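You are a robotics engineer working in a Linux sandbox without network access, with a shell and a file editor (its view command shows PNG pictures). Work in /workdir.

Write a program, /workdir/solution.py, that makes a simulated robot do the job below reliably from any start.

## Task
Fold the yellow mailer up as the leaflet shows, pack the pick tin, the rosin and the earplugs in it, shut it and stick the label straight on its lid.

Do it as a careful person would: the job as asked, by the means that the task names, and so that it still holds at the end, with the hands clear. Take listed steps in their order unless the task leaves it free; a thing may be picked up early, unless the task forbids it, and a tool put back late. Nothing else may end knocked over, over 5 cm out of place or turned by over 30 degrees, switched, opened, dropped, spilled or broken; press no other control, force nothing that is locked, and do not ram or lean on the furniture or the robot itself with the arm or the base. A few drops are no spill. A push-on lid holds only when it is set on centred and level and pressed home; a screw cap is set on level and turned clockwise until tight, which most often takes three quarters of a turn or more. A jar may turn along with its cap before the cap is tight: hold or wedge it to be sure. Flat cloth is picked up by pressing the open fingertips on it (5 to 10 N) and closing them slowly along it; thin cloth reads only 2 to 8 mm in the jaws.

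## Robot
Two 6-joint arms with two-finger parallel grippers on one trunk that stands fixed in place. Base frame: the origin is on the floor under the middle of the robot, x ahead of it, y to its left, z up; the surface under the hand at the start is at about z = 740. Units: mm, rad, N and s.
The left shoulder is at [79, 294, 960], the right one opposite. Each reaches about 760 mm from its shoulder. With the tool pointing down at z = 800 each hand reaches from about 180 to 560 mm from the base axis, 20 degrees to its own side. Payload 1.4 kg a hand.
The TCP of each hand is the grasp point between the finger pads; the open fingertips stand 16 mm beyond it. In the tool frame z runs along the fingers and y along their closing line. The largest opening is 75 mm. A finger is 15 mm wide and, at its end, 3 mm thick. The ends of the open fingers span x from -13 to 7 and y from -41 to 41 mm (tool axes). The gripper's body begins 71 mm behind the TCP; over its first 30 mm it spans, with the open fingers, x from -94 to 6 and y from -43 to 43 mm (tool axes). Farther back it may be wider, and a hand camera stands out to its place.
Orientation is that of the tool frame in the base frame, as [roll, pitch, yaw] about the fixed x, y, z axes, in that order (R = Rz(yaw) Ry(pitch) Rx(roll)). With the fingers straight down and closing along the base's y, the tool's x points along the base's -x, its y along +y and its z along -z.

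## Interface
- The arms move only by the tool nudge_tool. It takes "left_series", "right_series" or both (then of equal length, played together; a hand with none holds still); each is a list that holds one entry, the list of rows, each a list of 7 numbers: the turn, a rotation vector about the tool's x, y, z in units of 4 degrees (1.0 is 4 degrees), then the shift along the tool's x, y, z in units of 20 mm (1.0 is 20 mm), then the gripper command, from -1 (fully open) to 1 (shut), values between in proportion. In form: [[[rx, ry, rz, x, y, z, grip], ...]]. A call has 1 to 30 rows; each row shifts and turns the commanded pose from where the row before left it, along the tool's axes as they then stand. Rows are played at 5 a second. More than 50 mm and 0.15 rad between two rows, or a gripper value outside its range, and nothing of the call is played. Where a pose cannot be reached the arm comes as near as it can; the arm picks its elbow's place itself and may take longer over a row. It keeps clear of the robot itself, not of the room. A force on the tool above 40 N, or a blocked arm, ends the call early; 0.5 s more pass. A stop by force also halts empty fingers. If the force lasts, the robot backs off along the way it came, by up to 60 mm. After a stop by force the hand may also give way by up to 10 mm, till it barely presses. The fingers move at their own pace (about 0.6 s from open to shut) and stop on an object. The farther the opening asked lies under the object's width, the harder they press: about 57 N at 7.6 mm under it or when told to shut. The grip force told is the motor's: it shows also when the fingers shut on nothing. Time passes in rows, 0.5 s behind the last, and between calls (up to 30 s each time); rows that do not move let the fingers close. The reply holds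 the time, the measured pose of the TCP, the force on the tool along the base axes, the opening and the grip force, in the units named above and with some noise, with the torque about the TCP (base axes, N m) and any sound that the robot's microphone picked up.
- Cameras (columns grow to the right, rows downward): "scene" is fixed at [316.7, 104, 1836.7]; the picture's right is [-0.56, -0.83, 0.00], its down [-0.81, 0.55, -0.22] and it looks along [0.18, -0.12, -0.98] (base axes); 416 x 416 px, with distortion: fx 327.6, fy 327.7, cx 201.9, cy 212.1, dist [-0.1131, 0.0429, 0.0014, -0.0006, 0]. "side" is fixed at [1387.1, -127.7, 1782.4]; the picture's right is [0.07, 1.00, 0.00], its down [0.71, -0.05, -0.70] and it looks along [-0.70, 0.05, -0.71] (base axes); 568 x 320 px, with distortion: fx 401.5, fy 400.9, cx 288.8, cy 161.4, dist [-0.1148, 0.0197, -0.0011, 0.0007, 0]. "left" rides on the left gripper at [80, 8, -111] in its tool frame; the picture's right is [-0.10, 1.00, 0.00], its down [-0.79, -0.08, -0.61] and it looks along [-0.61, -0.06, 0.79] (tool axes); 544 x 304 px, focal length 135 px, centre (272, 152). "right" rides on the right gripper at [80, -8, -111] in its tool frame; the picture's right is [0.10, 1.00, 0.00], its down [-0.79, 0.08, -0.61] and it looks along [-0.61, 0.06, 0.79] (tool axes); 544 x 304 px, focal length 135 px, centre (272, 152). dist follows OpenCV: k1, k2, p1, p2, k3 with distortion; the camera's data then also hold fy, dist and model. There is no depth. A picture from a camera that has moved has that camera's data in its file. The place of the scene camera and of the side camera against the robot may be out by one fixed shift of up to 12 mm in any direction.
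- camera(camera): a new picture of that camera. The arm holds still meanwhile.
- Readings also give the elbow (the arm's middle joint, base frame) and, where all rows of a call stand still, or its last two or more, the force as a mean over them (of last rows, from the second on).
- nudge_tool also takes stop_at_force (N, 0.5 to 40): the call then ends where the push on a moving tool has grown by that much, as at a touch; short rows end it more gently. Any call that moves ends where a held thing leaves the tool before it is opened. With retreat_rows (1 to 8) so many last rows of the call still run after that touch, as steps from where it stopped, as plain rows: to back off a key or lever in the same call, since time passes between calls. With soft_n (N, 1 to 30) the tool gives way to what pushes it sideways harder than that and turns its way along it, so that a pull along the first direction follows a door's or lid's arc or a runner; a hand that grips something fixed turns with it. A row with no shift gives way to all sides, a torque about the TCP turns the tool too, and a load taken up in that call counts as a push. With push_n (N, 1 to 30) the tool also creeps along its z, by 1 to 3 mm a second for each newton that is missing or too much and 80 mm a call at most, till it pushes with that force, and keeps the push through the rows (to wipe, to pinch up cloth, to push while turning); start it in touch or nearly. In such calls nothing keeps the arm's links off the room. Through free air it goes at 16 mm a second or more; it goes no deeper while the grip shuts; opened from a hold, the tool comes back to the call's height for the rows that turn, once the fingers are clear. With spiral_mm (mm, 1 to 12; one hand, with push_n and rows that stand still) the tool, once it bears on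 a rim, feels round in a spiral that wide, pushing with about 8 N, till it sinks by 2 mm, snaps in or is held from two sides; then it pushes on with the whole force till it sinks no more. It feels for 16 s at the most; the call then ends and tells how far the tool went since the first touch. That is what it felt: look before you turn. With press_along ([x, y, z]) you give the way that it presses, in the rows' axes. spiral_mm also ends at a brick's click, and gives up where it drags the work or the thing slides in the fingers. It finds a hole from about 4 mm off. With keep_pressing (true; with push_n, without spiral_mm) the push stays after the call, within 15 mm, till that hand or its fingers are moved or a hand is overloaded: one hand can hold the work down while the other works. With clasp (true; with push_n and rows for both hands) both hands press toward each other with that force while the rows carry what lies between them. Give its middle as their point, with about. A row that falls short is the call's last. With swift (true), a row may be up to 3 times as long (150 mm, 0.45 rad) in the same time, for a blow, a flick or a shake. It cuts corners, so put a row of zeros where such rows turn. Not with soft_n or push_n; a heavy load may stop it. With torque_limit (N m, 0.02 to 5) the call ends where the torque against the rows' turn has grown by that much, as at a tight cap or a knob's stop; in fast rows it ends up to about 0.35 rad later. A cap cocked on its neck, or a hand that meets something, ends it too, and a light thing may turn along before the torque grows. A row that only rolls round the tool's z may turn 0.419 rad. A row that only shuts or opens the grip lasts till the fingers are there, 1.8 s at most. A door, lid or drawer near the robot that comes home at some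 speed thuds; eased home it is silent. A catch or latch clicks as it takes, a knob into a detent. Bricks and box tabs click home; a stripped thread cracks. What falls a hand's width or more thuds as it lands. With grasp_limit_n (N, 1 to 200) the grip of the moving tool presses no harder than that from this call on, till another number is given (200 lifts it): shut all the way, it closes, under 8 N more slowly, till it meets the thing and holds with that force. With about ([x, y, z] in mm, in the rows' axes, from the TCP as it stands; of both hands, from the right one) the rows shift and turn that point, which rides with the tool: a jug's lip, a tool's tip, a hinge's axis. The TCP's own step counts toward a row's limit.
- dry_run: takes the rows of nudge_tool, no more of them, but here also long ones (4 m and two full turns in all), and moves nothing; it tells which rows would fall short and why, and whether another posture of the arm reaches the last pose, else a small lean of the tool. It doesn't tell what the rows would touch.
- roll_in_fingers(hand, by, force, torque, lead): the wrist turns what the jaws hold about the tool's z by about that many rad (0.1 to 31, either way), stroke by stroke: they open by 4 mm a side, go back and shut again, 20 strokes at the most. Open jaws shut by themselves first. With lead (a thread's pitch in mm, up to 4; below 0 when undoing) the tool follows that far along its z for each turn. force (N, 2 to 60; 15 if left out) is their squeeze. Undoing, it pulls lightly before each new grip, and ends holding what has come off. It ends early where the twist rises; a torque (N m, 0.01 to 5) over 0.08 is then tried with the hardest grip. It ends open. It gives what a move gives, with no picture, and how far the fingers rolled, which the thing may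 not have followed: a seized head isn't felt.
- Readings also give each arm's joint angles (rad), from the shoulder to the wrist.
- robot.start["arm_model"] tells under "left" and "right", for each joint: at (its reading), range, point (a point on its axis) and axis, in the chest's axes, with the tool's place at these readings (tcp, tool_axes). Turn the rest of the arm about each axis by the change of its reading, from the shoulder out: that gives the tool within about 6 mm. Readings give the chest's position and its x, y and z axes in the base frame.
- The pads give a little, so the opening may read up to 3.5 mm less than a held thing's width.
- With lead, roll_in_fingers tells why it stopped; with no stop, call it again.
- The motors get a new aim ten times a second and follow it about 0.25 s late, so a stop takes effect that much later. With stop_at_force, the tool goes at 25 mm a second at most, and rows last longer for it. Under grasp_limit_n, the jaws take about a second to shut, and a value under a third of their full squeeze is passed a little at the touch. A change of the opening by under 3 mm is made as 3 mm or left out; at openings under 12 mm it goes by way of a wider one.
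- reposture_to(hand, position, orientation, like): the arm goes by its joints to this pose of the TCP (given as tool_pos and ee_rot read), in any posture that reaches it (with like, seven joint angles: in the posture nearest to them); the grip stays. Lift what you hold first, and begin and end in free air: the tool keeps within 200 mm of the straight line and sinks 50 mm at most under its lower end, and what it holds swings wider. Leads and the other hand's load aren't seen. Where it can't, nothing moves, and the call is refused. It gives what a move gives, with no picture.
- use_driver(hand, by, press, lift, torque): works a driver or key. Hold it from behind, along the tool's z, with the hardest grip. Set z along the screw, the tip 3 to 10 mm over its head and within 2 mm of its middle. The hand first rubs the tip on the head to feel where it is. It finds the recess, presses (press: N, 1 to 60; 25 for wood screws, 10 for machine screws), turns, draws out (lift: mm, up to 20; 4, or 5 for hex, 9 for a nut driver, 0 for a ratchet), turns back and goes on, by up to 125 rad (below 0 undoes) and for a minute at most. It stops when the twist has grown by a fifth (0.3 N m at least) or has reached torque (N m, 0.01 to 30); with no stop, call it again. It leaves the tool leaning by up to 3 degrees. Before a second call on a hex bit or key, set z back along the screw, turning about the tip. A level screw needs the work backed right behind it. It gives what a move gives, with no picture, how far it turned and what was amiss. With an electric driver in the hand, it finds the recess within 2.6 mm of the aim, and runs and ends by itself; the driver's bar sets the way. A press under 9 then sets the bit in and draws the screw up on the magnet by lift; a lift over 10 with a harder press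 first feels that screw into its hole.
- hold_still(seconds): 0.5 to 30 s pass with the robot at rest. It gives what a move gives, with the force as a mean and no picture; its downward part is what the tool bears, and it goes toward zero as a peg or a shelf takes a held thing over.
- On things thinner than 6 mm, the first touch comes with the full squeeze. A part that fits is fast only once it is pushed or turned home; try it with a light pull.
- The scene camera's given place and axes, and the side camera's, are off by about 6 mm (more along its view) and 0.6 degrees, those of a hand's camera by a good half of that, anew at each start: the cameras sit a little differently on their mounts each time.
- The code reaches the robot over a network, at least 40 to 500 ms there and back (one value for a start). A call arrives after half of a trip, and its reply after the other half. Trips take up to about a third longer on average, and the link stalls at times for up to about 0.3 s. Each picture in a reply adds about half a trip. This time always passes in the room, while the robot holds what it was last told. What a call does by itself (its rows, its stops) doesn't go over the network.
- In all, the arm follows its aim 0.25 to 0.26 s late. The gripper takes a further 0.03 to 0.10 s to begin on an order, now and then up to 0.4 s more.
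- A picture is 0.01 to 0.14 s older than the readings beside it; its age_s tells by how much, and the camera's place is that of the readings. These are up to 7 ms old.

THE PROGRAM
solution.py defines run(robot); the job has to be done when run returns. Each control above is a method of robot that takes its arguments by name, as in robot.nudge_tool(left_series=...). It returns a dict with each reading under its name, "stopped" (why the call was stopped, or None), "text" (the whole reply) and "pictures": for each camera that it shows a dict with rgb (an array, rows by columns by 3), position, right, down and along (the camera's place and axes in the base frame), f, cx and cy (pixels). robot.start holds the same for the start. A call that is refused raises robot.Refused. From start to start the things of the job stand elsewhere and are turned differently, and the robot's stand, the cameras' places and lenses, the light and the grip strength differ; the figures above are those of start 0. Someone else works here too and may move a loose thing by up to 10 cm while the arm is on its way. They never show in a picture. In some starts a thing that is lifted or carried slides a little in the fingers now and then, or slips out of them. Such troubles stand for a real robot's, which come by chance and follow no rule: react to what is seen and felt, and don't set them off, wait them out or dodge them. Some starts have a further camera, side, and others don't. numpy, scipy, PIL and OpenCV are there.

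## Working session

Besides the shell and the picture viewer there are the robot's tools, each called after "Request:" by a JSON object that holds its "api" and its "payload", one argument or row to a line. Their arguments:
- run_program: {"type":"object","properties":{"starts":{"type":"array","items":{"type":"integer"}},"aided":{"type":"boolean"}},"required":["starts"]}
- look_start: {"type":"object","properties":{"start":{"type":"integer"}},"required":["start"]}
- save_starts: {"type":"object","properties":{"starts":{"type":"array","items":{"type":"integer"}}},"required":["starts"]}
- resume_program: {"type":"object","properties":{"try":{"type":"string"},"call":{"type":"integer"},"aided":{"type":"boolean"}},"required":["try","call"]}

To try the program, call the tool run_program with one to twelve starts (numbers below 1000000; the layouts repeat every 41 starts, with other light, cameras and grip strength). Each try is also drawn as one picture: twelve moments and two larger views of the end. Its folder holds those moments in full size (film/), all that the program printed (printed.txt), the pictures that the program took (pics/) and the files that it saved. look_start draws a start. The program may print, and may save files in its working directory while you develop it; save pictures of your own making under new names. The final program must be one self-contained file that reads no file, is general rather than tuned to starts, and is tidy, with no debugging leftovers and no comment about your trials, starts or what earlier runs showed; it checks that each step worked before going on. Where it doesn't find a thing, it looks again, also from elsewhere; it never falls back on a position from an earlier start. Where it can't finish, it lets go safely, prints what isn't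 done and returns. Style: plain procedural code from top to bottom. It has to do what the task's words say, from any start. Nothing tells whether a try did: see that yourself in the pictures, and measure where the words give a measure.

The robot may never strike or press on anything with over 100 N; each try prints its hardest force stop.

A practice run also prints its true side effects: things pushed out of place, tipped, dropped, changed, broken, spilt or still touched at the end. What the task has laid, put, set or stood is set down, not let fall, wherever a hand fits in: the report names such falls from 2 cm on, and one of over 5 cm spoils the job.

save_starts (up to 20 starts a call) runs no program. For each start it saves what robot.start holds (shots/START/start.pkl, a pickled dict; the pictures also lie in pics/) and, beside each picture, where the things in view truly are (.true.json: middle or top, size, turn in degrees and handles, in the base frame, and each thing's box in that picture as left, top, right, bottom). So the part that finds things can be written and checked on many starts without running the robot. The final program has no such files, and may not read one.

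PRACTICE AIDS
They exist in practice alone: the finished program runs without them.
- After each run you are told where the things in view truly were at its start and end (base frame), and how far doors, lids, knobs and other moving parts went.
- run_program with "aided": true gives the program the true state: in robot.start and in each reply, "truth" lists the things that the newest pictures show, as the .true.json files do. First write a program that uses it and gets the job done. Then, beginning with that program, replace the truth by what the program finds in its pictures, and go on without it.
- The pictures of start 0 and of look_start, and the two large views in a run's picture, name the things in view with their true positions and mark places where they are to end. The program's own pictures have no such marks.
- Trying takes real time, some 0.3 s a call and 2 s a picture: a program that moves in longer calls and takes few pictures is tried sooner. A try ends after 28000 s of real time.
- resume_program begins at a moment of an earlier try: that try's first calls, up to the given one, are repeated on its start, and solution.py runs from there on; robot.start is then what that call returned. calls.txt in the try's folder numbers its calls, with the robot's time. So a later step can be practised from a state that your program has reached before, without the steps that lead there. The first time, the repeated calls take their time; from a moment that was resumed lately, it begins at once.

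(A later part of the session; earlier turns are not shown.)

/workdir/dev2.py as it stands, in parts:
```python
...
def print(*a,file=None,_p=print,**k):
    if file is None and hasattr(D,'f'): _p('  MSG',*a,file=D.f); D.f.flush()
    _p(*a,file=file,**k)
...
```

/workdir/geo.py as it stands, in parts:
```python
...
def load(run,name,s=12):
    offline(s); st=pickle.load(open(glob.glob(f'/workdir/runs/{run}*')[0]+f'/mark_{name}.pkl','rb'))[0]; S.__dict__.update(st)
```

View /workdir/v/m.png

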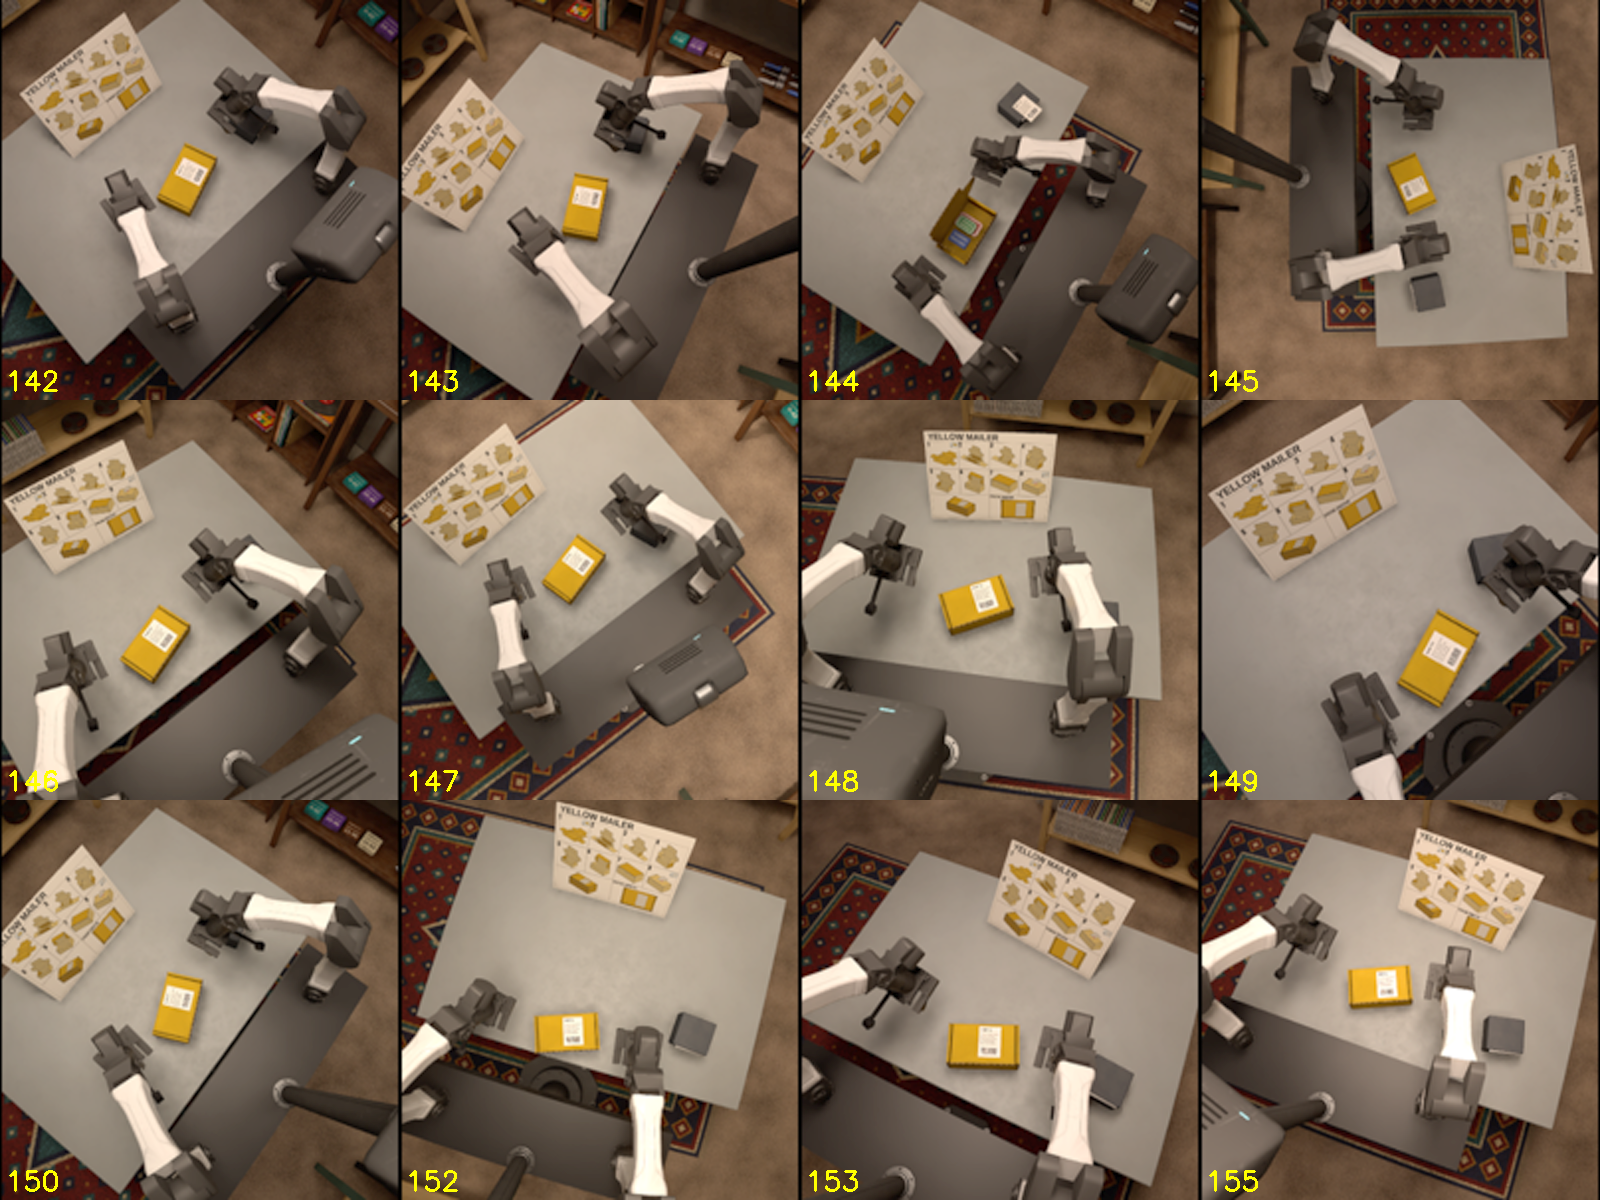

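```bash
cd /workdir; cat src/70_label.py; ls v | grep -i leaf; ls start0/pics; python - <<'E'
import json,glob
f=sorted(glob.glob('/workdir/shots/0/pics/*scene*.true.json'))[0]
for t in json.load(open(f)):
    if t['name'] in('label','yellow mailer lid','yellow mailer inside') or 'goal' in str(t): print(t)
E
```

```text
# ---------------------------------------------------------------- the label

LABEL_PLACE = (0, -20)      # its middle in the mailer's frame


def label_tool(yaw):
    return tool(yaw, 40, 0, 90)


def peel_label():
    """Lift the end that stands out over the feeder with the lower finger, pinch it and draw the label off."""
    def on_label(x, y=0, z=0):
        return S.label.middle + rot_z(S.label.yaw) @ (x, y, z)

    def under(angle, jaws=42, back=0):
        return Way(on_label(-15 - back - 30 * cos(angle), 0, 30 * sin(angle)), label_tool(S.label.yaw),
                   tip=vec(0, -jaws / 2, -2), jaws=jaws)

    for _ in range(3):
        seek_label()
        travel('right', backed_off(under(-12, back=14), 45), 42, rest=1)
        seen, _ = find_label(snap('right'))
        if seen and np.linalg.norm(seen.middle - S.label.middle) < 12:
            break
    move('right', under(-12, back=14), step=8, rest=1)
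    settle('right')
    move('right', *map(under, range(-12, 51, 6)), step=4, rest=1)
    settle('right')
    move('right', *[under(50, jaws) for jaws in (35, 28, 22, 16, 10, 5, 0)], rest=4)
    grip = S.arm['right'].source = under(50, 0)
    move('right', *[grip._replace(point=grip.point + rot_z(S.label.yaw) @ (ahead, 0, up))
                    for ahead, up in ((2, 12), (10, 30), (22, 50), (24, 90))], step=4, rest=1)
    view = snap('right')
    pixels = project(view, np.array([on_label(x, y) for x in (0, 15, 30) for y in (-20, 0, 20)]))
    if np.median(np.nan_to_num(sample(tint(view, 'label'), pixels), nan=-1)) > 0:
        raise Mishap('the label is still on its feeder')
    del S.things['label']
    S.arm['right'].load = [(x, 0, z, 16) for x in (-18, 18) for z in (30, 55, 80)]


def lay_label():
    """Set the label's far end on the lid, lay the rest down behind it and slip the fingers off."""
    def laying(back, height, jaws=SHUT):
        point = spot(LABEL_PLACE[0] + LABEL[0] / 2 - back, LABEL_PLACE[1], TOP + height)
        return Way(point, label_tool(S.mailer['yaw']), tip=vec(0, -jaws / 2, 26), jaws=jaws)

    travel('right', laying(38, 90))
    move('right', laying(38, 60), step=8, rest=1)
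    settle('right')
    snap('left')
    move('right', laying(38, 46), laying(55, 27), laying(60, 12), laying(63, 1), step=4, rest=2)
    snap('left')
    S.arm['right'].load = []
    hold('left', spot(28, -8, TOP), facing('left', -75, 42), 12)
    move('right', *[laying(63, 1, jaws) for jaws in (8, 16, 24)], rest=2)
    move('right', laying(73, -1, 24), laying(98, -2, 24), laying(123, 1, 24), step=4, rest=1)
    travel('right', lookout('right'))
    let_go('left')


def rub_label():
    for x in (30, 0, -30):
        hold('left', spot(LABEL_PLACE[0] + x, LABEL_PLACE[1], TOP), facing('left', -75, 30), 10)
        let_go('left')
    S.rubbed = True


def stick_label():
    if not S.arm['right'].load:
        put_at(380, -30, 26, within=(20, 7))
        peel_label()
    lay_label()


def label_on_lid():
    place = spot(*LABEL_PLACE, TOP)
    return not S.arm['right'].load and any(find_thing(view, 'label', place, 25)[0] for view in S.views)
leaflet.png
000_left.json
000_left.png
000_right.json
000_right.png
000_scene.json
000_scene.png
000_side.json
000_side.pngTraceback (most recent call last):
  File "<stdin>", line 4, in <module>
TypeError: string indices must be integers, not 'str'
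```

Request:
{"api": "run_program", "payload": {
  "starts": [156,157,159,161,164,165,166,167,168,169,170,185],
  "aided": false
}}

```text
start 156: the program ran to its end; ended at 1639 s after 759 calls; force stops 0; side effects: none; picture: runs/102_start156/film.png
truly, at the start (base frame, mm): yellow mailer middle [409.0, -47.0, 741.0], turned -100.0 degrees; pick tin middle [346.0, 303.0, 748.0], turned -104.0 degrees; yellow mailer inside top [413.0, -48.0, 743.0], turned -100.0 degrees; rosin middle [543.0, 272.0, 748.0], turned -123.0 degrees; earplugs middle [427.0, 269.0, 748.0], turned -90.0 degrees; label middle [420.0, -455.0, 815.0], turned -105.0 degrees; yellow mailer right front ear middle [295.0, -156.0, 741.0], turned to -0.0 degrees (shut 90.0, open 0.0); yellow mailer front wall middle [315.0, -31.0, 741.0], turned to 0.0 degrees (shut 90.0, open 0.0); yellow mailer left front ear middle [337.0, 94.0, 741.0], turned to -0.0 degrees (shut 90.0, open 0.0); yellow mailer left inner wall middle [446.0, 171.0, 741.0], turned to 0.0 degrees (shut 90.0, open 0.0); yellow mailer left wall top middle [440.0, 131.0, 741.0], turned to 0.0 degrees (shut 90.0, open 0.0); yellow mailer right outer wall middle [386.0, -185.0, 741.0], turned to -0.0 degrees (shut 90.0, open 0.0); yellow mailer left outer wall middle [433.0, 92.0, 741.0], turned to -0.0 degrees (shut 90.0, open 0.0); yellow mailer right wall top middle [379.0, -225.0, 741.0], turned to 0.0 degrees (shut 90.0, open 0.0); yellow mailer right inner wall middle [373.0, -264.0, 741.0], turned to 0.0 degrees (shut 90.0, open 0.0); yellow mailer right back ear middle [482.0, -187.0, 741.0], turned to 0.0 degrees (shut 90.0, open 0.0)
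truly, at the end (base frame, mm): yellow mailer middle [437.0, -3.0, 741.0], turned -86.0 degrees; pick tin middle [432.0, -35.0, 751.0], turned -176.0 degrees; yellow mailer inside top [441.0, -3.0, 743.0], turned -86.0 degrees; rosin middle [441.0, 39.0, 751.0], turned -175.0 degrees; earplugs middle [438.0, -29.0, 768.0], turned -175.0 degrees; label middle [420.0, -455.0, 815.0], turned -105.0 degrees; yellow mailer right wall top middle [444.0, -103.0, 816.0], turned to 82.8 degrees (shut 90.0, open 0.0); yellow mailer left wall top middle [430.0, 97.0, 816.0], turned to 87.4 degrees (shut 90.0, open 0.0); yellow mailer right lid wing middle [441.0, -95.0, 799.0], turned to 89.9 degrees (shut 90.0, open 0.0); yellow mailer left lid wing middle [428.0, 89.0, 799.0], turned to 89.5 degrees (shut 90.0, open 0.0); yellow mailer right outer wall middle [445.0, -106.0, 779.0], turned to 89.7 degrees (shut 90.0, open 0.0); yellow mailer left outer wall middle [430.0, 100.0, 779.0], turned to 89.6 degrees (shut 90.0, open 0.0); yellow mailer right front ear middle [412.0, -105.0, 777.0], turned to 89.5 degrees (shut 90.0, open 0.0); yellow mailer right inner wall middle [444.0, -99.0, 780.0], turned to 96.6 degrees (shut 90.0, open 0.0); yellow mailer left inner wall middle [430.0, 93.0, 779.0], turned to 92.0 degrees (shut 90.0, open 0.0); yellow mailer left front ear middle [397.0, 94.0, 777.0], turned to 89.5 degrees (shut 90.0, open 0.0)
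truly, parts that move: yellow mailer right front ear turns from 90 (shut) to 0 (open) degrees: -0 at the start, -23.8 to 146.3 on the way, 89.5 at the end; yellow mailer front wall turns from 90 (shut) to 0 (open) degrees: 0 at the start, 0 to 141.6 on the way, 89.4 at the end; yellow mailer left front ear turns from 90 (shut) to 0 (open) degrees: -0 at the start, -1.2 to 147.1 on the way, 89.5 at the end; yellow mailer left inner wall turns from 90 (shut) to 0 (open) degrees: 0 at the start, 0 to 133.1 on the way, 92 at the end; yellow mailer left wall top turns from 90 (shut) to 0 (open) degrees: 0 at the start, -2.7 to 88.2 on the way, 87.4 at the end; yellow mailer right outer wall turns from 90 (shut) to 0 (open) degrees: -0 at the start, -0 to 90.4 on the way, 89.7 at the end; yellow mailer left outer wall turns from 90 (shut) to 0 (open) degrees: -0 at the start, -0.1 to 90.9 on the way, 89.6 at the end; yellow mailer right wall top turns from 90 (shut) to 0 (open) degrees: 0 at the start, -2.7 to 84 on the way, 82.8 at the end
packing the pick tin: the fingers do not hold the pick tin
shutting the lid: the lid does not go down
Stopped: shutting the lid. Not done: shut box, label box.

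start 157: the program ran to its end; ended at 1710 s after 736 calls; force stops 0; side effects: none; picture: runs/102_start157/film.png
truly, at the start (base frame, mm): yellow mailer middle [425.0, -89.0, 741.0], turned -63.0 degrees; pick tin middle [311.0, 277.0, 748.0], turned -93.0 degrees; yellow mailer inside top [428.0, -87.0, 743.0], turned -63.0 degrees; rosin middle [557.0, 346.0, 748.0], turned -112.0 degrees; earplugs middle [407.0, 289.0, 748.0], turned -83.0 degrees; label middle [381.0, -390.0, 815.0], turned -69.0 degrees; yellow mailer left front ear middle [284.0, -18.0, 741.0], turned to -0.0 degrees (shut 90.0, open 0.0); yellow mailer front wall middle [339.0, -132.0, 741.0], turned to 0.0 degrees (shut 90.0, open 0.0); yellow mailer left outer wall middle [362.0, 36.0, 741.0], turned to -0.0 degrees (shut 90.0, open 0.0); yellow mailer left wall top middle [344.0, 73.0, 741.0], turned to 0.0 degrees (shut 90.0, open 0.0); yellow mailer right front ear middle [397.0, -245.0, 741.0], turned to -0.0 degrees (shut 90.0, open 0.0); yellow mailer left inner wall middle [326.0, 108.0, 741.0], turned to 0.0 degrees (shut 90.0, open 0.0); yellow mailer left back ear middle [453.0, 66.0, 741.0], turned to 0.0 degrees (shut 90.0, open 0.0); yellow mailer back wall middle [511.0, -46.0, 741.0], turned to -0.0 degrees (shut 90.0, open 0.0); yellow mailer right outer wall middle [488.0, -215.0, 741.0], turned to -0.0 degrees (shut 90.0, open 0.0); yellow mailer right wall top middle [506.0, -251.0, 741.0], turned to 0.0 degrees (shut 90.0, open 0.0)
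truly, at the end (base frame, mm): yellow mailer middle [381.0, -14.0, 741.0], turned -63.0 degrees; pick tin middle [395.0, -39.0, 751.0], turned -154.0 degrees; yellow mailer inside top [384.0, -13.0, 743.0], turned -63.0 degrees; rosin middle [372.0, 22.0, 751.0], turned -154.0 degrees; earplugs middle [403.0, -27.0, 768.0], turned 26.0 degrees; label middle [388.0, -34.0, 815.0], turned -64.0 degrees; yellow mailer left wall top middle [336.0, 75.0, 816.0], turned to 86.1 degrees (shut 90.0, open 0.0); yellow mailer right wall top middle [425.0, -104.0, 816.0], turned to 82.8 degrees (shut 90.0, open 0.0); yellow mailer left back ear middle [364.0, 89.0, 777.0], turned to 89.5 degrees (shut 90.0, open 0.0); yellow mailer right front ear middle [396.0, -119.0, 777.0], turned to 89.5 degrees (shut 90.0, open 0.0); yellow mailer left outer wall middle [334.0, 78.0, 779.0], turned to 89.6 degrees (shut 90.0, open 0.0); yellow mailer left lid wing middle [341.0, 69.0, 786.0], turned to 89.8 degrees (shut 90.0, open 0.0); yellow mailer left inner wall middle [337.0, 72.0, 780.0], turned to 93.3 degrees (shut 90.0, open 0.0); yellow mailer right outer wall middle [427.0, -107.0, 779.0], turned to 89.7 degrees (shut 90.0, open 0.0); yellow mailer right lid wing middle [423.0, -96.0, 786.0], turned to 89.2 degrees (shut 90.0, open 0.0); yellow mailer right inner wall middle [424.0, -101.0, 780.0], turned to 96.6 degrees (shut 90.0, open 0.0)
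truly, parts that move: yellow mailer left front ear turns from 90 (shut) to 0 (open) degrees: -0 at the start, -1.2 to 148.3 on the way, 89.5 at the end; yellow mailer front wall turns from 90 (shut) to 0 (open) degrees: 0 at the start, 0 to 141.5 on the way, 89.4 at the end; yellow mailer left outer wall turns from 90 (shut) to 0 (open) degrees: -0 at the start, -0 to 91 on the way, 89.6 at the end; yellow mailer left wall top turns from 90 (shut) to 0 (open) degrees: 0 at the start, -2.7 to 89.2 on the way, 86.1 at the end; yellow mailer right front ear turns from 90 (shut) to 0 (open) degrees: -0 at the start, -23.8 to 144 on the way, 89.5 at the end; yellow mailer left inner wall turns from 90 (shut) to 0 (open) degrees: 0 at the start, 0 to 129.7 on the way, 93.3 at the end; yellow mailer left back ear turns from 90 (shut) to 0 (open) degrees: 0 at the start, -13.2 to 139 on the way, 89.5 at the end; yellow mailer back wall turns from 90 (shut) to 0 (open) degrees: -0 at the start, -0 to 142.2 on the way, 91 at the end

start 159: the program ran to its end; ended at 1653 s after 764 calls; force stops 0; side effects: none; picture: runs/102_start159/film.png
truly, at the start (base frame, mm): yellow mailer middle [426.0, -60.0, 741.0], turned -112.0 degrees; pick tin middle [324.0, 255.0, 748.0], turned -91.0 degrees; yellow mailer inside top [429.0, -61.0, 743.0], turned -112.0 degrees; rosin middle [552.0, 249.0, 748.0], turned 105.0 degrees; earplugs middle [422.0, 252.0, 748.0], turned -101.0 degrees; label middle [391.0, -503.0, 815.0], turned -99.0 degrees; yellow mailer right front ear middle [290.0, -141.0, 741.0], turned to -0.0 degrees (shut 90.0, open 0.0); yellow mailer right outer wall middle [372.0, -190.0, 741.0], turned to -0.0 degrees (shut 90.0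, open 0.0); yellow mailer right wall top middle [357.0, -227.0, 741.0], turned to 0.0 degrees (shut 90.0, open 0.0); yellow mailer front wall middle [337.0, -23.0, 741.0], turned to 0.0 degrees (shut 90.0, open 0.0); yellow mailer right inner wall middle [342.0, -264.0, 741.0], turned to 0.0 degrees (shut 90.0, open 0.0); yellow mailer right back ear middle [465.0, -213.0, 741.0], turned to 0.0 degrees (shut 90.0, open 0.0); yellow mailer back wall middle [515.0, -96.0, 741.0], turned to -0.0 degrees (shut 90.0, open 0.0); yellow mailer left front ear middle [387.0, 93.0, 741.0], turned to -0.0 degrees (shut 90.0, open 0.0); yellow mailer left outer wall middle [479.0, 70.0, 741.0], turned to -0.0 degrees (shut 90.0, open 0.0); yellow mailer right lid wing middle [556.0, -243.0, 741.0], turned to 0.0 degrees (shut 90.0, open 0.0)
truly, at the end (base frame, mm): yellow mailer middle [382.0, -26.0, 741.0], turned -71.0 degrees; pick tin middle [397.0, -46.0, 751.0], turned 18.0 degrees; yellow mailer inside top [386.0, -25.0, 743.0], turned -71.0 degrees; rosin middle [377.0, 12.0, 751.0], turned -162.0 degrees; label middle [390.0, -43.0, 815.0], turned -70.0 degrees; yellow mailer left wall top middle [349.0, 69.0, 816.0], turned to 79.7 degrees (shut 90.0, open 0.0); yellow mailer right wall top middle [415.0, -120.0, 816.0], turned to 83.0 degrees (shut 90.0, open 0.0); yellow mailer right front ear middle [384.0, -131.0, 777.0], turned to 89.5 degrees (shut 90.0, open 0.0); yellow mailer left back ear middle [379.0, 79.0, 777.0], turned to 89.5 degrees (shut 90.0, open 0.0); yellow mailer left outer wall middle [347.0, 72.0, 779.0], turned to 89.7 degrees (shut 90.0, open 0.0); yellow mailer left lid wing middle [353.0, 62.0, 786.0], turned to 89.2 degrees (shut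 90.0, open 0.0); yellow mailer right outer wall middle [416.0, -124.0, 779.0], turned to 89.7 degrees (shut 90.0, open 0.0); yellow mailer left inner wall middle [350.0, 65.0, 780.0], turned to 99.7 degrees (shut 90.0, open 0.0); yellow mailer right lid wing middle [414.0, -112.0, 786.0], turned to 89.2 degrees (shut 90.0, open 0.0); yellow mailer right inner wall middle [414.0, -117.0, 780.0], turned to 96.4 degrees (shut 90.0, open 0.0); yellow mailer left front ear middle [318.0, 58.0, 777.0], turned to 89.5 degrees (shut 90.0, open 0.0)
truly, parts that move: yellow mailer right front ear turns from 90 (shut) to 0 (open) degrees: -0 at the start, -23.3 to 147.2 on the way, 89.5 at the end; yellow mailer right outer wall turns from 90 (shut) to 0 (open) degrees: -0 at the start, -2.2 to 90.4 on the way, 89.7 at the end; yellow mailer right wall top turns from 90 (shut) to 0 (open) degrees: 0 at the start, -2.8 to 83.2 on the way, 83 at the end; yellow mailer front wall turns from 90 (shut) to 0 (open) degrees: 0 at the start, 0 to 142.2 on the way, 89.4 at the end; yellow mailer right inner wall turns from 90 (shut) to 0 (open) degrees: 0 at the start, 0 to 138 on the way, 96.4 at the end; yellow mailer right back ear turns from 90 (shut) to 0 (open) degrees: 0 at the start, -1.1 to 146.6 on the way, 89.5 at the end; yellow mailer back wall turns from 90 (shut) to 0 (open) degrees: -0 at the start, -0 to 141.9 on the way, 90.9 at the end; yellow mailer left front ear turns from 90 (shut) to 0 (open) degrees: -0 at the start, -1.2 to 144 on the way, 89.5 at the end

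start 161: the program ran to its end; ended at 1705 s after 828 calls; force stops 2, the hardest at 40 N; side effects: none; picture: runs/102_start161/film.png
truly, at the start (base frame, mm): yellow mailer middle [322.0, -46.0, 741.0], turned -102.0 degrees; pick tin middle [252.0, 276.0, 748.0], turned -114.0 degrees; yellow mailer inside top [326.0, -47.0, 743.0], turned -102.0 degrees; rosin middle [502.0, 336.0, 748.0], turned -148.0 degrees; earplugs middle [364.0, 301.0, 748.0], turned -84.0 degrees; label middle [386.0, -433.0, 815.0], turned -122.0 degrees; yellow mailer front wall middle [229.0, -26.0, 741.0], turned to 0.0 degrees (shut 90.0, open 0.0); yellow mailer left inner wall middle [370.0, 169.0, 741.0], turned to 0.0 degrees (shut 90.0, open 0.0); yellow mailer left wall top middle [361.0, 130.0, 741.0], turned to 0.0 degrees (shut 90.0, open 0.0); yellow mailer right front ear middle [202.0, -149.0, 741.0], turned to -0.0 degrees (shut 90.0, open 0.0); yellow mailer left outer wall middle [352.0, 91.0, 741.0], turned to -0.0 degrees (shut 90.0, open 0.0); yellow mailer right outer wall middle [292.0, -183.0, 741.0], turned to -0.0 degrees (shut 90.0, open 0.0); yellow mailer left front ear middle [257.0, 98.0, 741.0], turned to -0.0 degrees (shut 90.0, open 0.0); yellow mailer back wall middle [416.0, -67.0, 741.0], turned to -0.0 degrees (shut 90.0, open 0.0); yellow mailer right wall top middle [283.0, -223.0, 741.0], turned to 0.0 degrees (shut 90.0, open 0.0); yellow mailer right back ear middle [387.0, -190.0, 741.0], turned to 0.0 degrees (shut 90.0, open 0.0)
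truly, at the end (base frame, mm): yellow mailer middle [378.0, -12.0, 741.0], turned -69.0 degrees; pick tin middle [386.0, -36.0, 751.0], turned -160.0 degrees; rosin middle [368.0, 27.0, 751.0], turned -159.0 degrees; earplugs middle [390.0, -25.0, 768.0], turned 21.0 degrees; label middle [386.0, -31.0, 815.0], turned -70.0 degrees; yellow mailer left wall top middle [341.0, 81.0, 816.0], turned to 86.3 degrees (shut 90.0, open 0.0); yellow mailer right wall top middle [414.0, -106.0, 816.0], turned to 88.5 degrees (shut 90.0, open 0.0); yellow mailer left back ear middle [371.0, 93.0, 777.0], turned to 89.5 degrees (shut 90.0, open 0.0); yellow mailer right front ear middle [383.0, -117.0, 777.0], turned to 89.5 degrees (shut 90.0, open 0.0); yellow mailer left outer wall middle [340.0, 84.0, 779.0], turned to 89.6 degrees (shut 90.0, open 0.0); yellow mailer left lid wing middle [346.0, 74.0, 786.0], turned to 90.3 degrees (shut 90.0, open 0.0); yellow mailer right outer wall middle [415.0, -109.0, 779.0], turned to 89.6 degrees (shut 90.0, open 0.0); yellow mailer left inner wall middle [343.0, 78.0, 779.0], turned to 93.2 degrees (shut 90.0, open 0.0); yellow mailer right lid wing middle [413.0, -97.0, 786.0], turned to 89.7 degrees (shut 90.0, open 0.0); yellow mailer right inner wall middle [412.0, -102.0, 779.0], turned to 90.9 degrees (shut 90.0, open 0.0); yellow mailer left front ear middle [311.0, 69.0, 777.0], turned to 89.5 degrees (shut 90.0, open 0.0)
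truly, parts that move: yellow mailer front wall turns from 90 (shut) to 0 (open) degrees: 0 at the start, 0 to 142.7 on the way, 89.4 at the end; yellow mailer left inner wall turns from 90 (shut) to 0 (open) degrees: 0 at the start, 0 to 127.7 on the way, 93.2 at the end; yellow mailer left wall top turns from 90 (shut) to 0 (open) degrees: 0 at the start, -0.1 to 88.9 on the way, 86.3 at the end; yellow mailer right front ear turns from 90 (shut) to 0 (open) degrees: -0 at the start, -23.8 to 148.6 on the way, 89.5 at the end; yellow mailer left outer wall turns from 90 (shut) to 0 (open) degrees: -0 at the start, -0 to 92.7 on the way, 89.6 at the end; yellow mailer right outer wall turns from 90 (shut) to 0 (open) degrees: -0 at the start, -0 to 90.4 on the way, 89.6 at the end; yellow mailer left front ear turns from 90 (shut) to 0 (open) degrees: -0 at the start, -1.2 to 154.7 on the way, 89.5 at the end; yellow mailer back wall turns from 90 (shut) to 0 (open) degrees: -0 at the start, -0 to 141.9 on the way, 90.8 at the end
folding the left side: stopped in row 3 (right hand): the force on the tool passed its limit at 40 N (the readings are from after the stop); the commanded pose is now the measured one

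start 164: the program ran to its end; ended at 1432 s after 677 calls; force stops 0; side effects: none; picture: runs/102_start164/film.png
truly, at the start (base frame, mm): yellow mailer middle [432.0, -45.0, 741.0], turned -74.0 degrees; pick tin middle [311.0, 261.0, 748.0], turned -69.0 degrees; yellow mailer inside top [436.0, -44.0, 743.0], turned -74.0 degrees; rosin middle [543.0, 288.0, 748.0], turned -124.0 degrees; earplugs middle [421.0, 304.0, 748.0], turned -96.0 degrees; label middle [408.0, -421.0, 815.0], turned -97.0 degrees; yellow mailer left inner wall middle [373.0, 167.0, 741.0], turned to 0.0 degrees (shut 90.0, open 0.0); yellow mailer left wall top middle [383.0, 129.0, 741.0], turned to 0.0 degrees (shut 90.0, open 0.0); yellow mailer left outer wall middle [394.0, 90.0, 741.0], turned to -0.0 degrees (shut 90.0, open 0.0); yellow mailer left back ear middle [489.0, 102.0, 741.0], turned to 0.0 degrees (shut 90.0, open 0.0); label feeder middle [446.0, -425.0, 777.0], turned -97.0 degrees; yellow mailer left front ear middle [307.0, 51.0, 741.0], turned to -0.0 degrees (shut 90.0, open 0.0); yellow mailer left lid wing middle [583.0, 121.0, 741.0], turned to 0.0 degrees (shut 90.0, open 0.0); yellow mailer back wall middle [525.0, -20.0, 741.0], turned to -0.0 degrees (shut 90.0, open 0.0); yellow mailer right front ear middle [375.0, -193.0, 741.0], turned to -0.0 degrees (shut 90.0, open 0.0); yellow mailer front wall middle [340.0, -71.0, 741.0], turned to 0.0 degrees (shut 90.0, open 0.0)
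truly, at the end (base frame, mm): yellow mailer middle [375.0, -28.0, 741.0], turned -66.0 degrees; pick tin middle [395.0, -54.0, 751.0], turned 23.0 degrees; yellow mailer inside top [378.0, -26.0, 743.0], turned -66.0 degrees; rosin middle [371.0, 8.0, 751.0], turned -155.0 degrees; earplugs middle [397.0, -45.0, 768.0], turned -156.0 degrees; label middle [383.0, -48.0, 815.0], turned -67.0 degrees; yellow mailer left wall top middle [334.0, 64.0, 816.0], turned to 78.6 degrees (shut 90.0, open 0.0); yellow mailer right wall top middle [415.0, -120.0, 816.0], turned to 82.6 degrees (shut 90.0, open 0.0); yellow mailer left back ear middle [363.0, 76.0, 777.0], turned to 89.5 degrees (shut 90.0, open 0.0); yellow mailer right front ear middle [385.0, -133.0, 777.0], turned to 89.5 degrees (shut 90.0, open 0.0); yellow mailer left outer wall middle [333.0, 67.0, 779.0], turned to 89.7 degrees (shut 90.0, open 0.0); yellow mailer left lid wing middle [339.0, 57.0, 786.0], turned to 89.2 degrees (shut 90.0, open 0.0); yellow mailer left inner wall middle [336.0, 60.0, 780.0], turned to 100.7 degrees (shut 90.0, open 0.0); yellow mailer right outer wall middle [417.0, -123.0, 779.0], turned to 89.7 degrees (shut 90.0, open 0.0); yellow mailer right lid wing middle [414.0, -112.0, 786.0], turned to 89.2 degrees (shut 90.0, open 0.0); yellow mailer right inner wall middle [414.0, -116.0, 780.0], turned to 96.8 degrees (shut 90.0, open 0.0)
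truly, parts that move: yellow mailer left inner wall turns from 90 (shut) to 0 (open) degrees: 0 at the start, 0 to 129.9 on the way, 100.7 at the end; yellow mailer left wall top turns from 90 (shut) to 0 (open) degrees: 0 at the start, -2.8 to 79.7 on the way, 78.6 at the end; yellow mailer left outer wall turns from 90 (shut) to 0 (open) degrees: -0 at the start, -0 to 92.2 on the way, 89.7 at the end; yellow mailer left back ear turns from 90 (shut) to 0 (open) degrees: 0 at the start, -12.9 to 144.7 on the way, 89.5 at the end; yellow mailer left front ear turns from 90 (shut) to 0 (open) degrees: -0 at the start, -1.2 to 149.1 on the way, 89.5 at the end; yellow mailer left lid wing turns from 90 (shut) to 0 (open) degrees: 0 at the start, -29 to 150.3 on the way, 89.2 at the end; yellow mailer back wall turns from 90 (shut) to 0 (open) degrees: -0 at the start, -0 to 142.5 on the way, 90.9 at the end; yellow mailer right front ear turns from 90 (shut) to 0 (open) degrees: -0 at the start, -24.1 to 144.4 on the way, 89.5 at the end

start 165: the program ran to its end; ended at 1462 s after 751 calls; force stops 0; side effects: none; picture: runs/102_start165/film.png
truly, at the start (base frame, mm): yellow mailer middle [391.0, -91.0, 741.0], turned -117.0 degrees; pick tin middle [278.0, 279.0, 748.0], turned -72.0 degrees; yellow mailer inside top [394.0, -92.0, 743.0], turned -117.0 degrees; rosin middle [478.0, 334.0, 748.0], turned 64.0 degrees; earplugs middle [366.0, 343.0, 748.0], turned -103.0 degrees; label middle [369.0, -373.0, 815.0], turned -102.0 degrees; yellow mailer front wall middle [306.0, -46.0, 741.0], turned to 0.0 degrees (shut 90.0, open 0.0); yellow mailer right front ear middle [248.0, -159.0, 741.0], turned to -0.0 degrees (shut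 90.0, open 0.0); yellow mailer right outer wall middle [326.0, -215.0, 741.0], turned to -0.0 degrees (shut 90.0, open 0.0); yellow mailer right wall top middle [307.0, -251.0, 741.0], turned to 0.0 degrees (shut 90.0, open 0.0); yellow mailer back wall middle [476.0, -135.0, 741.0], turned to -0.0 degrees (shut 90.0, open 0.0); yellow mailer left front ear middle [365.0, 65.0, 741.0], turned to -0.0 degrees (shut 90.0, open 0.0); yellow mailer right back ear middle [416.0, -246.0, 741.0], turned to 0.0 degrees (shut 90.0, open 0.0); yellow mailer right inner wall middle [289.0, -286.0, 741.0], turned to 0.0 degrees (shut 90.0, open 0.0); yellow mailer left outer wall middle [455.0, 34.0, 741.0], turned to -0.0 degrees (shut 90.0, open 0.0); yellow mailer left wall top middle [474.0, 70.0, 741.0], turned to 0.0 degrees (shut 90.0, open 0.0)
truly, at the end (base frame, mm): yellow mailer middle [372.0, -33.0, 741.0], turned -66.0 degrees; pick tin middle [387.0, -49.0, 751.0], turned 22.0 degrees; yellow mailer inside top [376.0, -31.0, 743.0], turned -66.0 degrees; rosin middle [360.0, 8.0, 751.0], turned 23.0 degrees; earplugs middle [379.0, -45.0, 768.0], turned -158.0 degrees; label middle [383.0, -51.0, 815.0], turned -66.0 degrees; yellow mailer right wall top middle [413.0, -124.0, 816.0], turned to 84.0 degrees (shut 90.0, open 0.0); yellow mailer left wall top middle [331.0, 59.0, 816.0], turned to 86.8 degrees (shut 90.0, open 0.0); yellow mailer right front ear middle [383.0, -138.0, 777.0], turned to 89.5 degrees (shut 90.0, open 0.0); yellow mailer left back ear middle [360.0, 72.0, 777.0], turned to 89.5 degrees (shut 90.0, open 0.0); yellow mailer right outer wall middle [414.0, -127.0, 779.0], turned to 89.7 degrees (shut 90.0, open 0.0); yellow mailer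 right lid wing middle [411.0, -116.0, 786.0], turned to 89.2 degrees (shut 90.0, open 0.0); yellow mailer left outer wall middle [330.0, 62.0, 779.0], turned to 89.6 degrees (shut 90.0, open 0.0); yellow mailer left lid wing middle [336.0, 52.0, 786.0], turned to 89.2 degrees (shut 90.0, open 0.0); yellow mailer right inner wall middle [411.0, -121.0, 780.0], turned to 95.5 degrees (shut 90.0, open 0.0); yellow mailer left inner wall middle [332.0, 55.0, 779.0], turned to 92.6 degrees (shut 90.0, open 0.0)
truly, parts that move: yellow mailer front wall turns from 90 (shut) to 0 (open) degrees: 0 at the start, 0 to 141.3 on the way, 89.4 at the end; yellow mailer right front ear turns from 90 (shut) to 0 (open) degrees: -0 at the start, -22.3 to 150.5 on the way, 89.5 at the end; yellow mailer right outer wall turns from 90 (shut) to 0 (open) degrees: -0 at the start, -0 to 90.4 on the way, 89.7 at the end; yellow mailer right wall top turns from 90 (shut) to 0 (open) degrees: 0 at the start, -2.7 to 84.1 on the way, 84 at the end; yellow mailer back wall turns from 90 (shut) to 0 (open) degrees: -0 at the start, -0 to 142.3 on the way, 90.9 at the end; yellow mailer left front ear turns from 90 (shut) to 0 (open) degrees: -0 at the start, -1.2 to 141.7 on the way, 89.5 at the end; yellow mailer right back ear turns from 90 (shut) to 0 (open) degrees: 0 at the start, -1.1 to 147.2 on the way, 89.5 at the end; yellow mailer right inner wall turns from 90 (shut) to 0 (open) degrees: 0 at the start, 0 to 139.5 on the way, 95.5 at the end

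start 166: the program ran to its end; ended at 1624 s after 758 calls; force stops 0; side effects: none; picture: runs/102_start166/film.png
truly, at the start (base frame, mm): yellow mailer middle [447.0, -15.0, 741.0], turned -90.0 degrees; pick tin middle [381.0, 338.0, 748.0], turned -90.0 degrees; yellow mailer inside top [451.0, -15.0, 743.0], turned -90.0 degrees; rosin middle [581.0, 301.0, 748.0], turned -140.0 degrees; earplugs middle [485.0, 328.0, 748.0], turned -77.0 degrees; label middle [425.0, -364.0, 815.0], turned -97.0 degrees; label feeder middle [463.0, -368.0, 777.0], turned -97.0 degrees; yellow mailer right inner wall middle [448.0, -236.0, 741.0], turned to 0.0 degrees (shut 90.0, open 0.0); yellow mailer right wall top middle [448.0, -196.0, 741.0], turned to 0.0 degrees (shut 90.0, open 0.0); yellow mailer right front ear middle [353.0, -142.0, 741.0], turned to -0.0 degrees (shut 90.0, open 0.0); yellow mailer right outer wall middle [448.0, -156.0, 741.0], turned to -0.0 degrees (shut 90.0, open 0.0); yellow mailer right back ear middle [542.0, -141.0, 741.0], turned to 0.0 degrees (shut 90.0, open 0.0); yellow mailer left inner wall middle [446.0, 205.0, 741.0], turned to 0.0 degrees (shut 90.0, open 0.0)
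truly, at the end (base frame, mm): yellow mailer middle [389.0, -18.0, 741.0], turned -69.0 degrees; pick tin middle [402.0, -48.0, 751.0], turned -160.0 degrees; yellow mailer inside top [393.0, -16.0, 743.0], turned -69.0 degrees; rosin middle [383.0, 15.0, 751.0], turned -160.0 degrees; earplugs middle [406.0, -34.0, 768.0], turned 19.0 degrees; label middle [399.0, -37.0, 815.0], turned -70.0 degrees; yellow mailer left wall top middle [354.0, 76.0, 816.0], turned to 77.4 degrees (shut 90.0, open 0.0); yellow mailer right wall top middle [425.0, -112.0, 816.0], turned to 83.6 degrees (shut 90.0, open 0.0); yellow mailer left back ear middle [384.0, 87.0, 777.0], turned to 89.6 degrees (shut 90.0, open 0.0); yellow mailer right front ear middle [394.0, -123.0, 777.0], turned to 89.5 degrees (shut 90.0, open 0.0); yellow mailer left outer wall middle [353.0, 79.0, 779.0], turned to 89.7 degrees (shut 90.0, open 0.0); yellow mailer left lid wing middle [359.0, 68.0, 786.0], turned to 91.4 degrees (shut 90.0, open 0.0); yellow mailer left inner wall middle [355.0, 72.0, 781.0], turned to 101.9 degrees (shut 90.0, open 0.0); yellow mailer right outer wall middle [426.0, -115.0, 779.0], turned to 89.7 degrees (shut 90.0, open 0.0); yellow mailer right lid wing middle [424.0, -104.0, 786.0], turned to 89.2 degrees (shut 90.0, open 0.0); yellow mailer right inner wall middle [423.0, -108.0, 780.0], turned to 95.8 degrees (shut 90.0, open 0.0)
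truly, parts that move: yellow mailer right inner wall turns from 90 (shut) to 0 (open) degrees: 0 at the start, -0.3 to 133.9 on the way, 95.8 at the end; yellow mailer right wall top turns from 90 (shut) to 0 (open) degrees: 0 at the start, -0.4 to 83.8 on the way, 83.6 at the end; yellow mailer right front ear turns from 90 (shut) to 0 (open) degrees: -0 at the start, -23.5 to 148.9 on the way, 89.5 at the end; yellow mailer right outer wall turns from 90 (shut) to 0 (open) degrees: -0 at the start, -0 to 90.4 on the way, 89.7 at the end; yellow mailer right back ear turns from 90 (shut) to 0 (open) degrees: 0 at the start, -1.1 to 144.7 on the way, 89.5 at the end; yellow mailer left inner wall turns from 90 (shut) to 0 (open) degrees: 0 at the start, 0 to 133.2 on the way, 101.9 at the end; yellow mailer left front ear turns from 90 (shut) to 0 (open) degrees: -0 at the start, -1.2 to 144.4 on the way, 89.5 at the end; yellow mailer left wall top turns from 90 (shut) to 0 (open) degrees: 0 at the start, -2.7 to 80 on the way, 77.4 at the end
packing the pick tin: the fingers do not hold the pick tin

start 167: the program ran to its end; ended at 172 s after 91 calls; force stops 0; side effects: merch rosin is still touched; picture: runs/102_start167/film.png
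truly, at the start (base frame, mm): yellow mailer middle [464.0, -165.0, 741.0], turned -112.0 degrees; pick tin middle [383.0, 191.0, 748.0], turned -86.0 degrees; yellow mailer inside top [468.0, -167.0, 743.0], turned -112.0 degrees; rosin middle [593.0, 224.0, 748.0], turned 21.0 degrees; earplugs middle [485.0, 150.0, 748.0], turned -80.0 degrees; label middle [455.0, -516.0, 815.0], turned -103.0 degrees; yellow mailer right front ear middle [329.0, -247.0, 741.0], turned to -0.0 degrees (shut 90.0, open 0.0); yellow mailer right outer wall middle [412.0, -296.0, 741.0], turned to -0.0 degrees (shut 90.0, open 0.0); yellow mailer front wall middle [375.0, -129.0, 741.0], turned to 0.0 degrees (shut 90.0, open 0.0); yellow mailer right wall top middle [397.0, -333.0, 741.0], turned to 0.0 degrees (shut 90.0, open 0.0); yellow mailer right inner wall middle [382.0, -370.0, 741.0], turned to 0.0 degrees (shut 90.0, open 0.0); yellow mailer right back ear middle [505.0, -318.0, 741.0], turned to 0.0 degrees (shut 90.0, open 0.0); yellow mailer back wall middle [553.0, -201.0, 741.0], turned to -0.0 degrees (shut 90.0, open 0.0); yellow mailer left front ear middle [423.0, -13.0, 741.0], turned to -0.0 degrees (shut 90.0, open 0.0); yellow mailer left outer wall middle [517.0, -35.0, 741.0], turned to -0.0 degrees (shut 90.0, open 0.0); yellow mailer right lid wing middle [596.0, -347.0, 741.0], turned to 0.0 degrees (shut 90.0, open 0.0)
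truly, at the end (base frame, mm): yellow mailer middle [464.0, -165.0, 741.0], turned -112.0 degrees; pick tin middle [327.0, 353.0, 748.0], turned -63.0 degrees; yellow mailer inside top [468.0, -167.0, 743.0], turned -112.0 degrees; rosin middle [537.0, 353.0, 748.0], turned 22.0 degrees; earplugs middle [428.0, 350.0, 748.0], turned -80.0 degrees; label middle [455.0, -516.0, 815.0], turned -103.0 degrees; yellow mailer right front ear middle [329.0, -247.0, 741.0], turned to -0.0 degrees (shut 90.0, open 0.0); yellow mailer right inner wall middle [382.0, -370.0, 741.0], turned to 0.0 degrees (shut 90.0, open 0.0); yellow mailer right wall top middle [397.0, -333.0, 741.0], turned to 0.0 degrees (shut 90.0, open 0.0); yellow mailer right outer wall middle [412.0, -296.0, 741.0], turned to -0.0 degrees (shut 90.0, open 0.0); yellow mailer left inner wall middle [546.0, 40.0, 741.0], turned to 0.0 degrees (shut 90.0, open 0.0); yellow mailer front wall middle [375.0, -129.0, 741.0], turned to 0.0 degrees (shut 90.0, open 0.0); yellow mailer right back ear middle [505.0, -318.0, 741.0], turned to 0.0 degrees (shut 90.0, open 0.0); yellow mailer left wall top middle [532.0, 3.0, 741.0], turned to 0.0 degrees (shut 90.0, open 0.0); label feeder middle [492.0, -525.0, 777.0], turned -103.0 degrees; yellow mailer left front ear middle [423.0, -13.0, 741.0], turned to -0.0 degrees (shut 90.0, open 0.0)
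truly, parts that move: yellow mailer right front ear turns from 90 (shut) to 0 (open) degrees: -0 at the start, -0 to -0 on the way, -0 at the end; yellow mailer right outer wall turns from 90 (shut) to 0 (open) degrees: -0 at the start, -0 to -0 on the way, -0 at the end; yellow mailer front wall turns from 90 (shut) to 0 (open) degrees: 0 at the start, 0 to 0 on the way, 0 at the end; yellow mailer right wall top turns from 90 (shut) to 0 (open) degrees: 0 at the start, 0 to 0 on the way, 0 at the end; yellow mailer right inner wall turns from 90 (shut) to 0 (open) degrees: 0 at the start, 0 to 0 on the way, 0 at the end; yellow mailer right back ear turns from 90 (shut) to 0 (open) degrees: 0 at the start, 0 to 0 on the way, 0 at the end; yellow mailer back wall turns from 90 (shut) to 0 (open) degrees: -0 at the start, -0 to -0 on the way, -0 at the end; yellow mailer left front ear turns from 90 (shut) to 0 (open) degrees: -0 at the start, -0 to -0 on the way, -0 at the end
Stopped: the left hand cannot reach [534. 359. 756.]. Not done: prepare, raise walls, fold ears, fold sides, pack items, shut box, label box.

start 168: the program ran to its end; ended at 1640 s after 736 calls; force stops 0; side effects: none; picture: runs/102_start168/film.png
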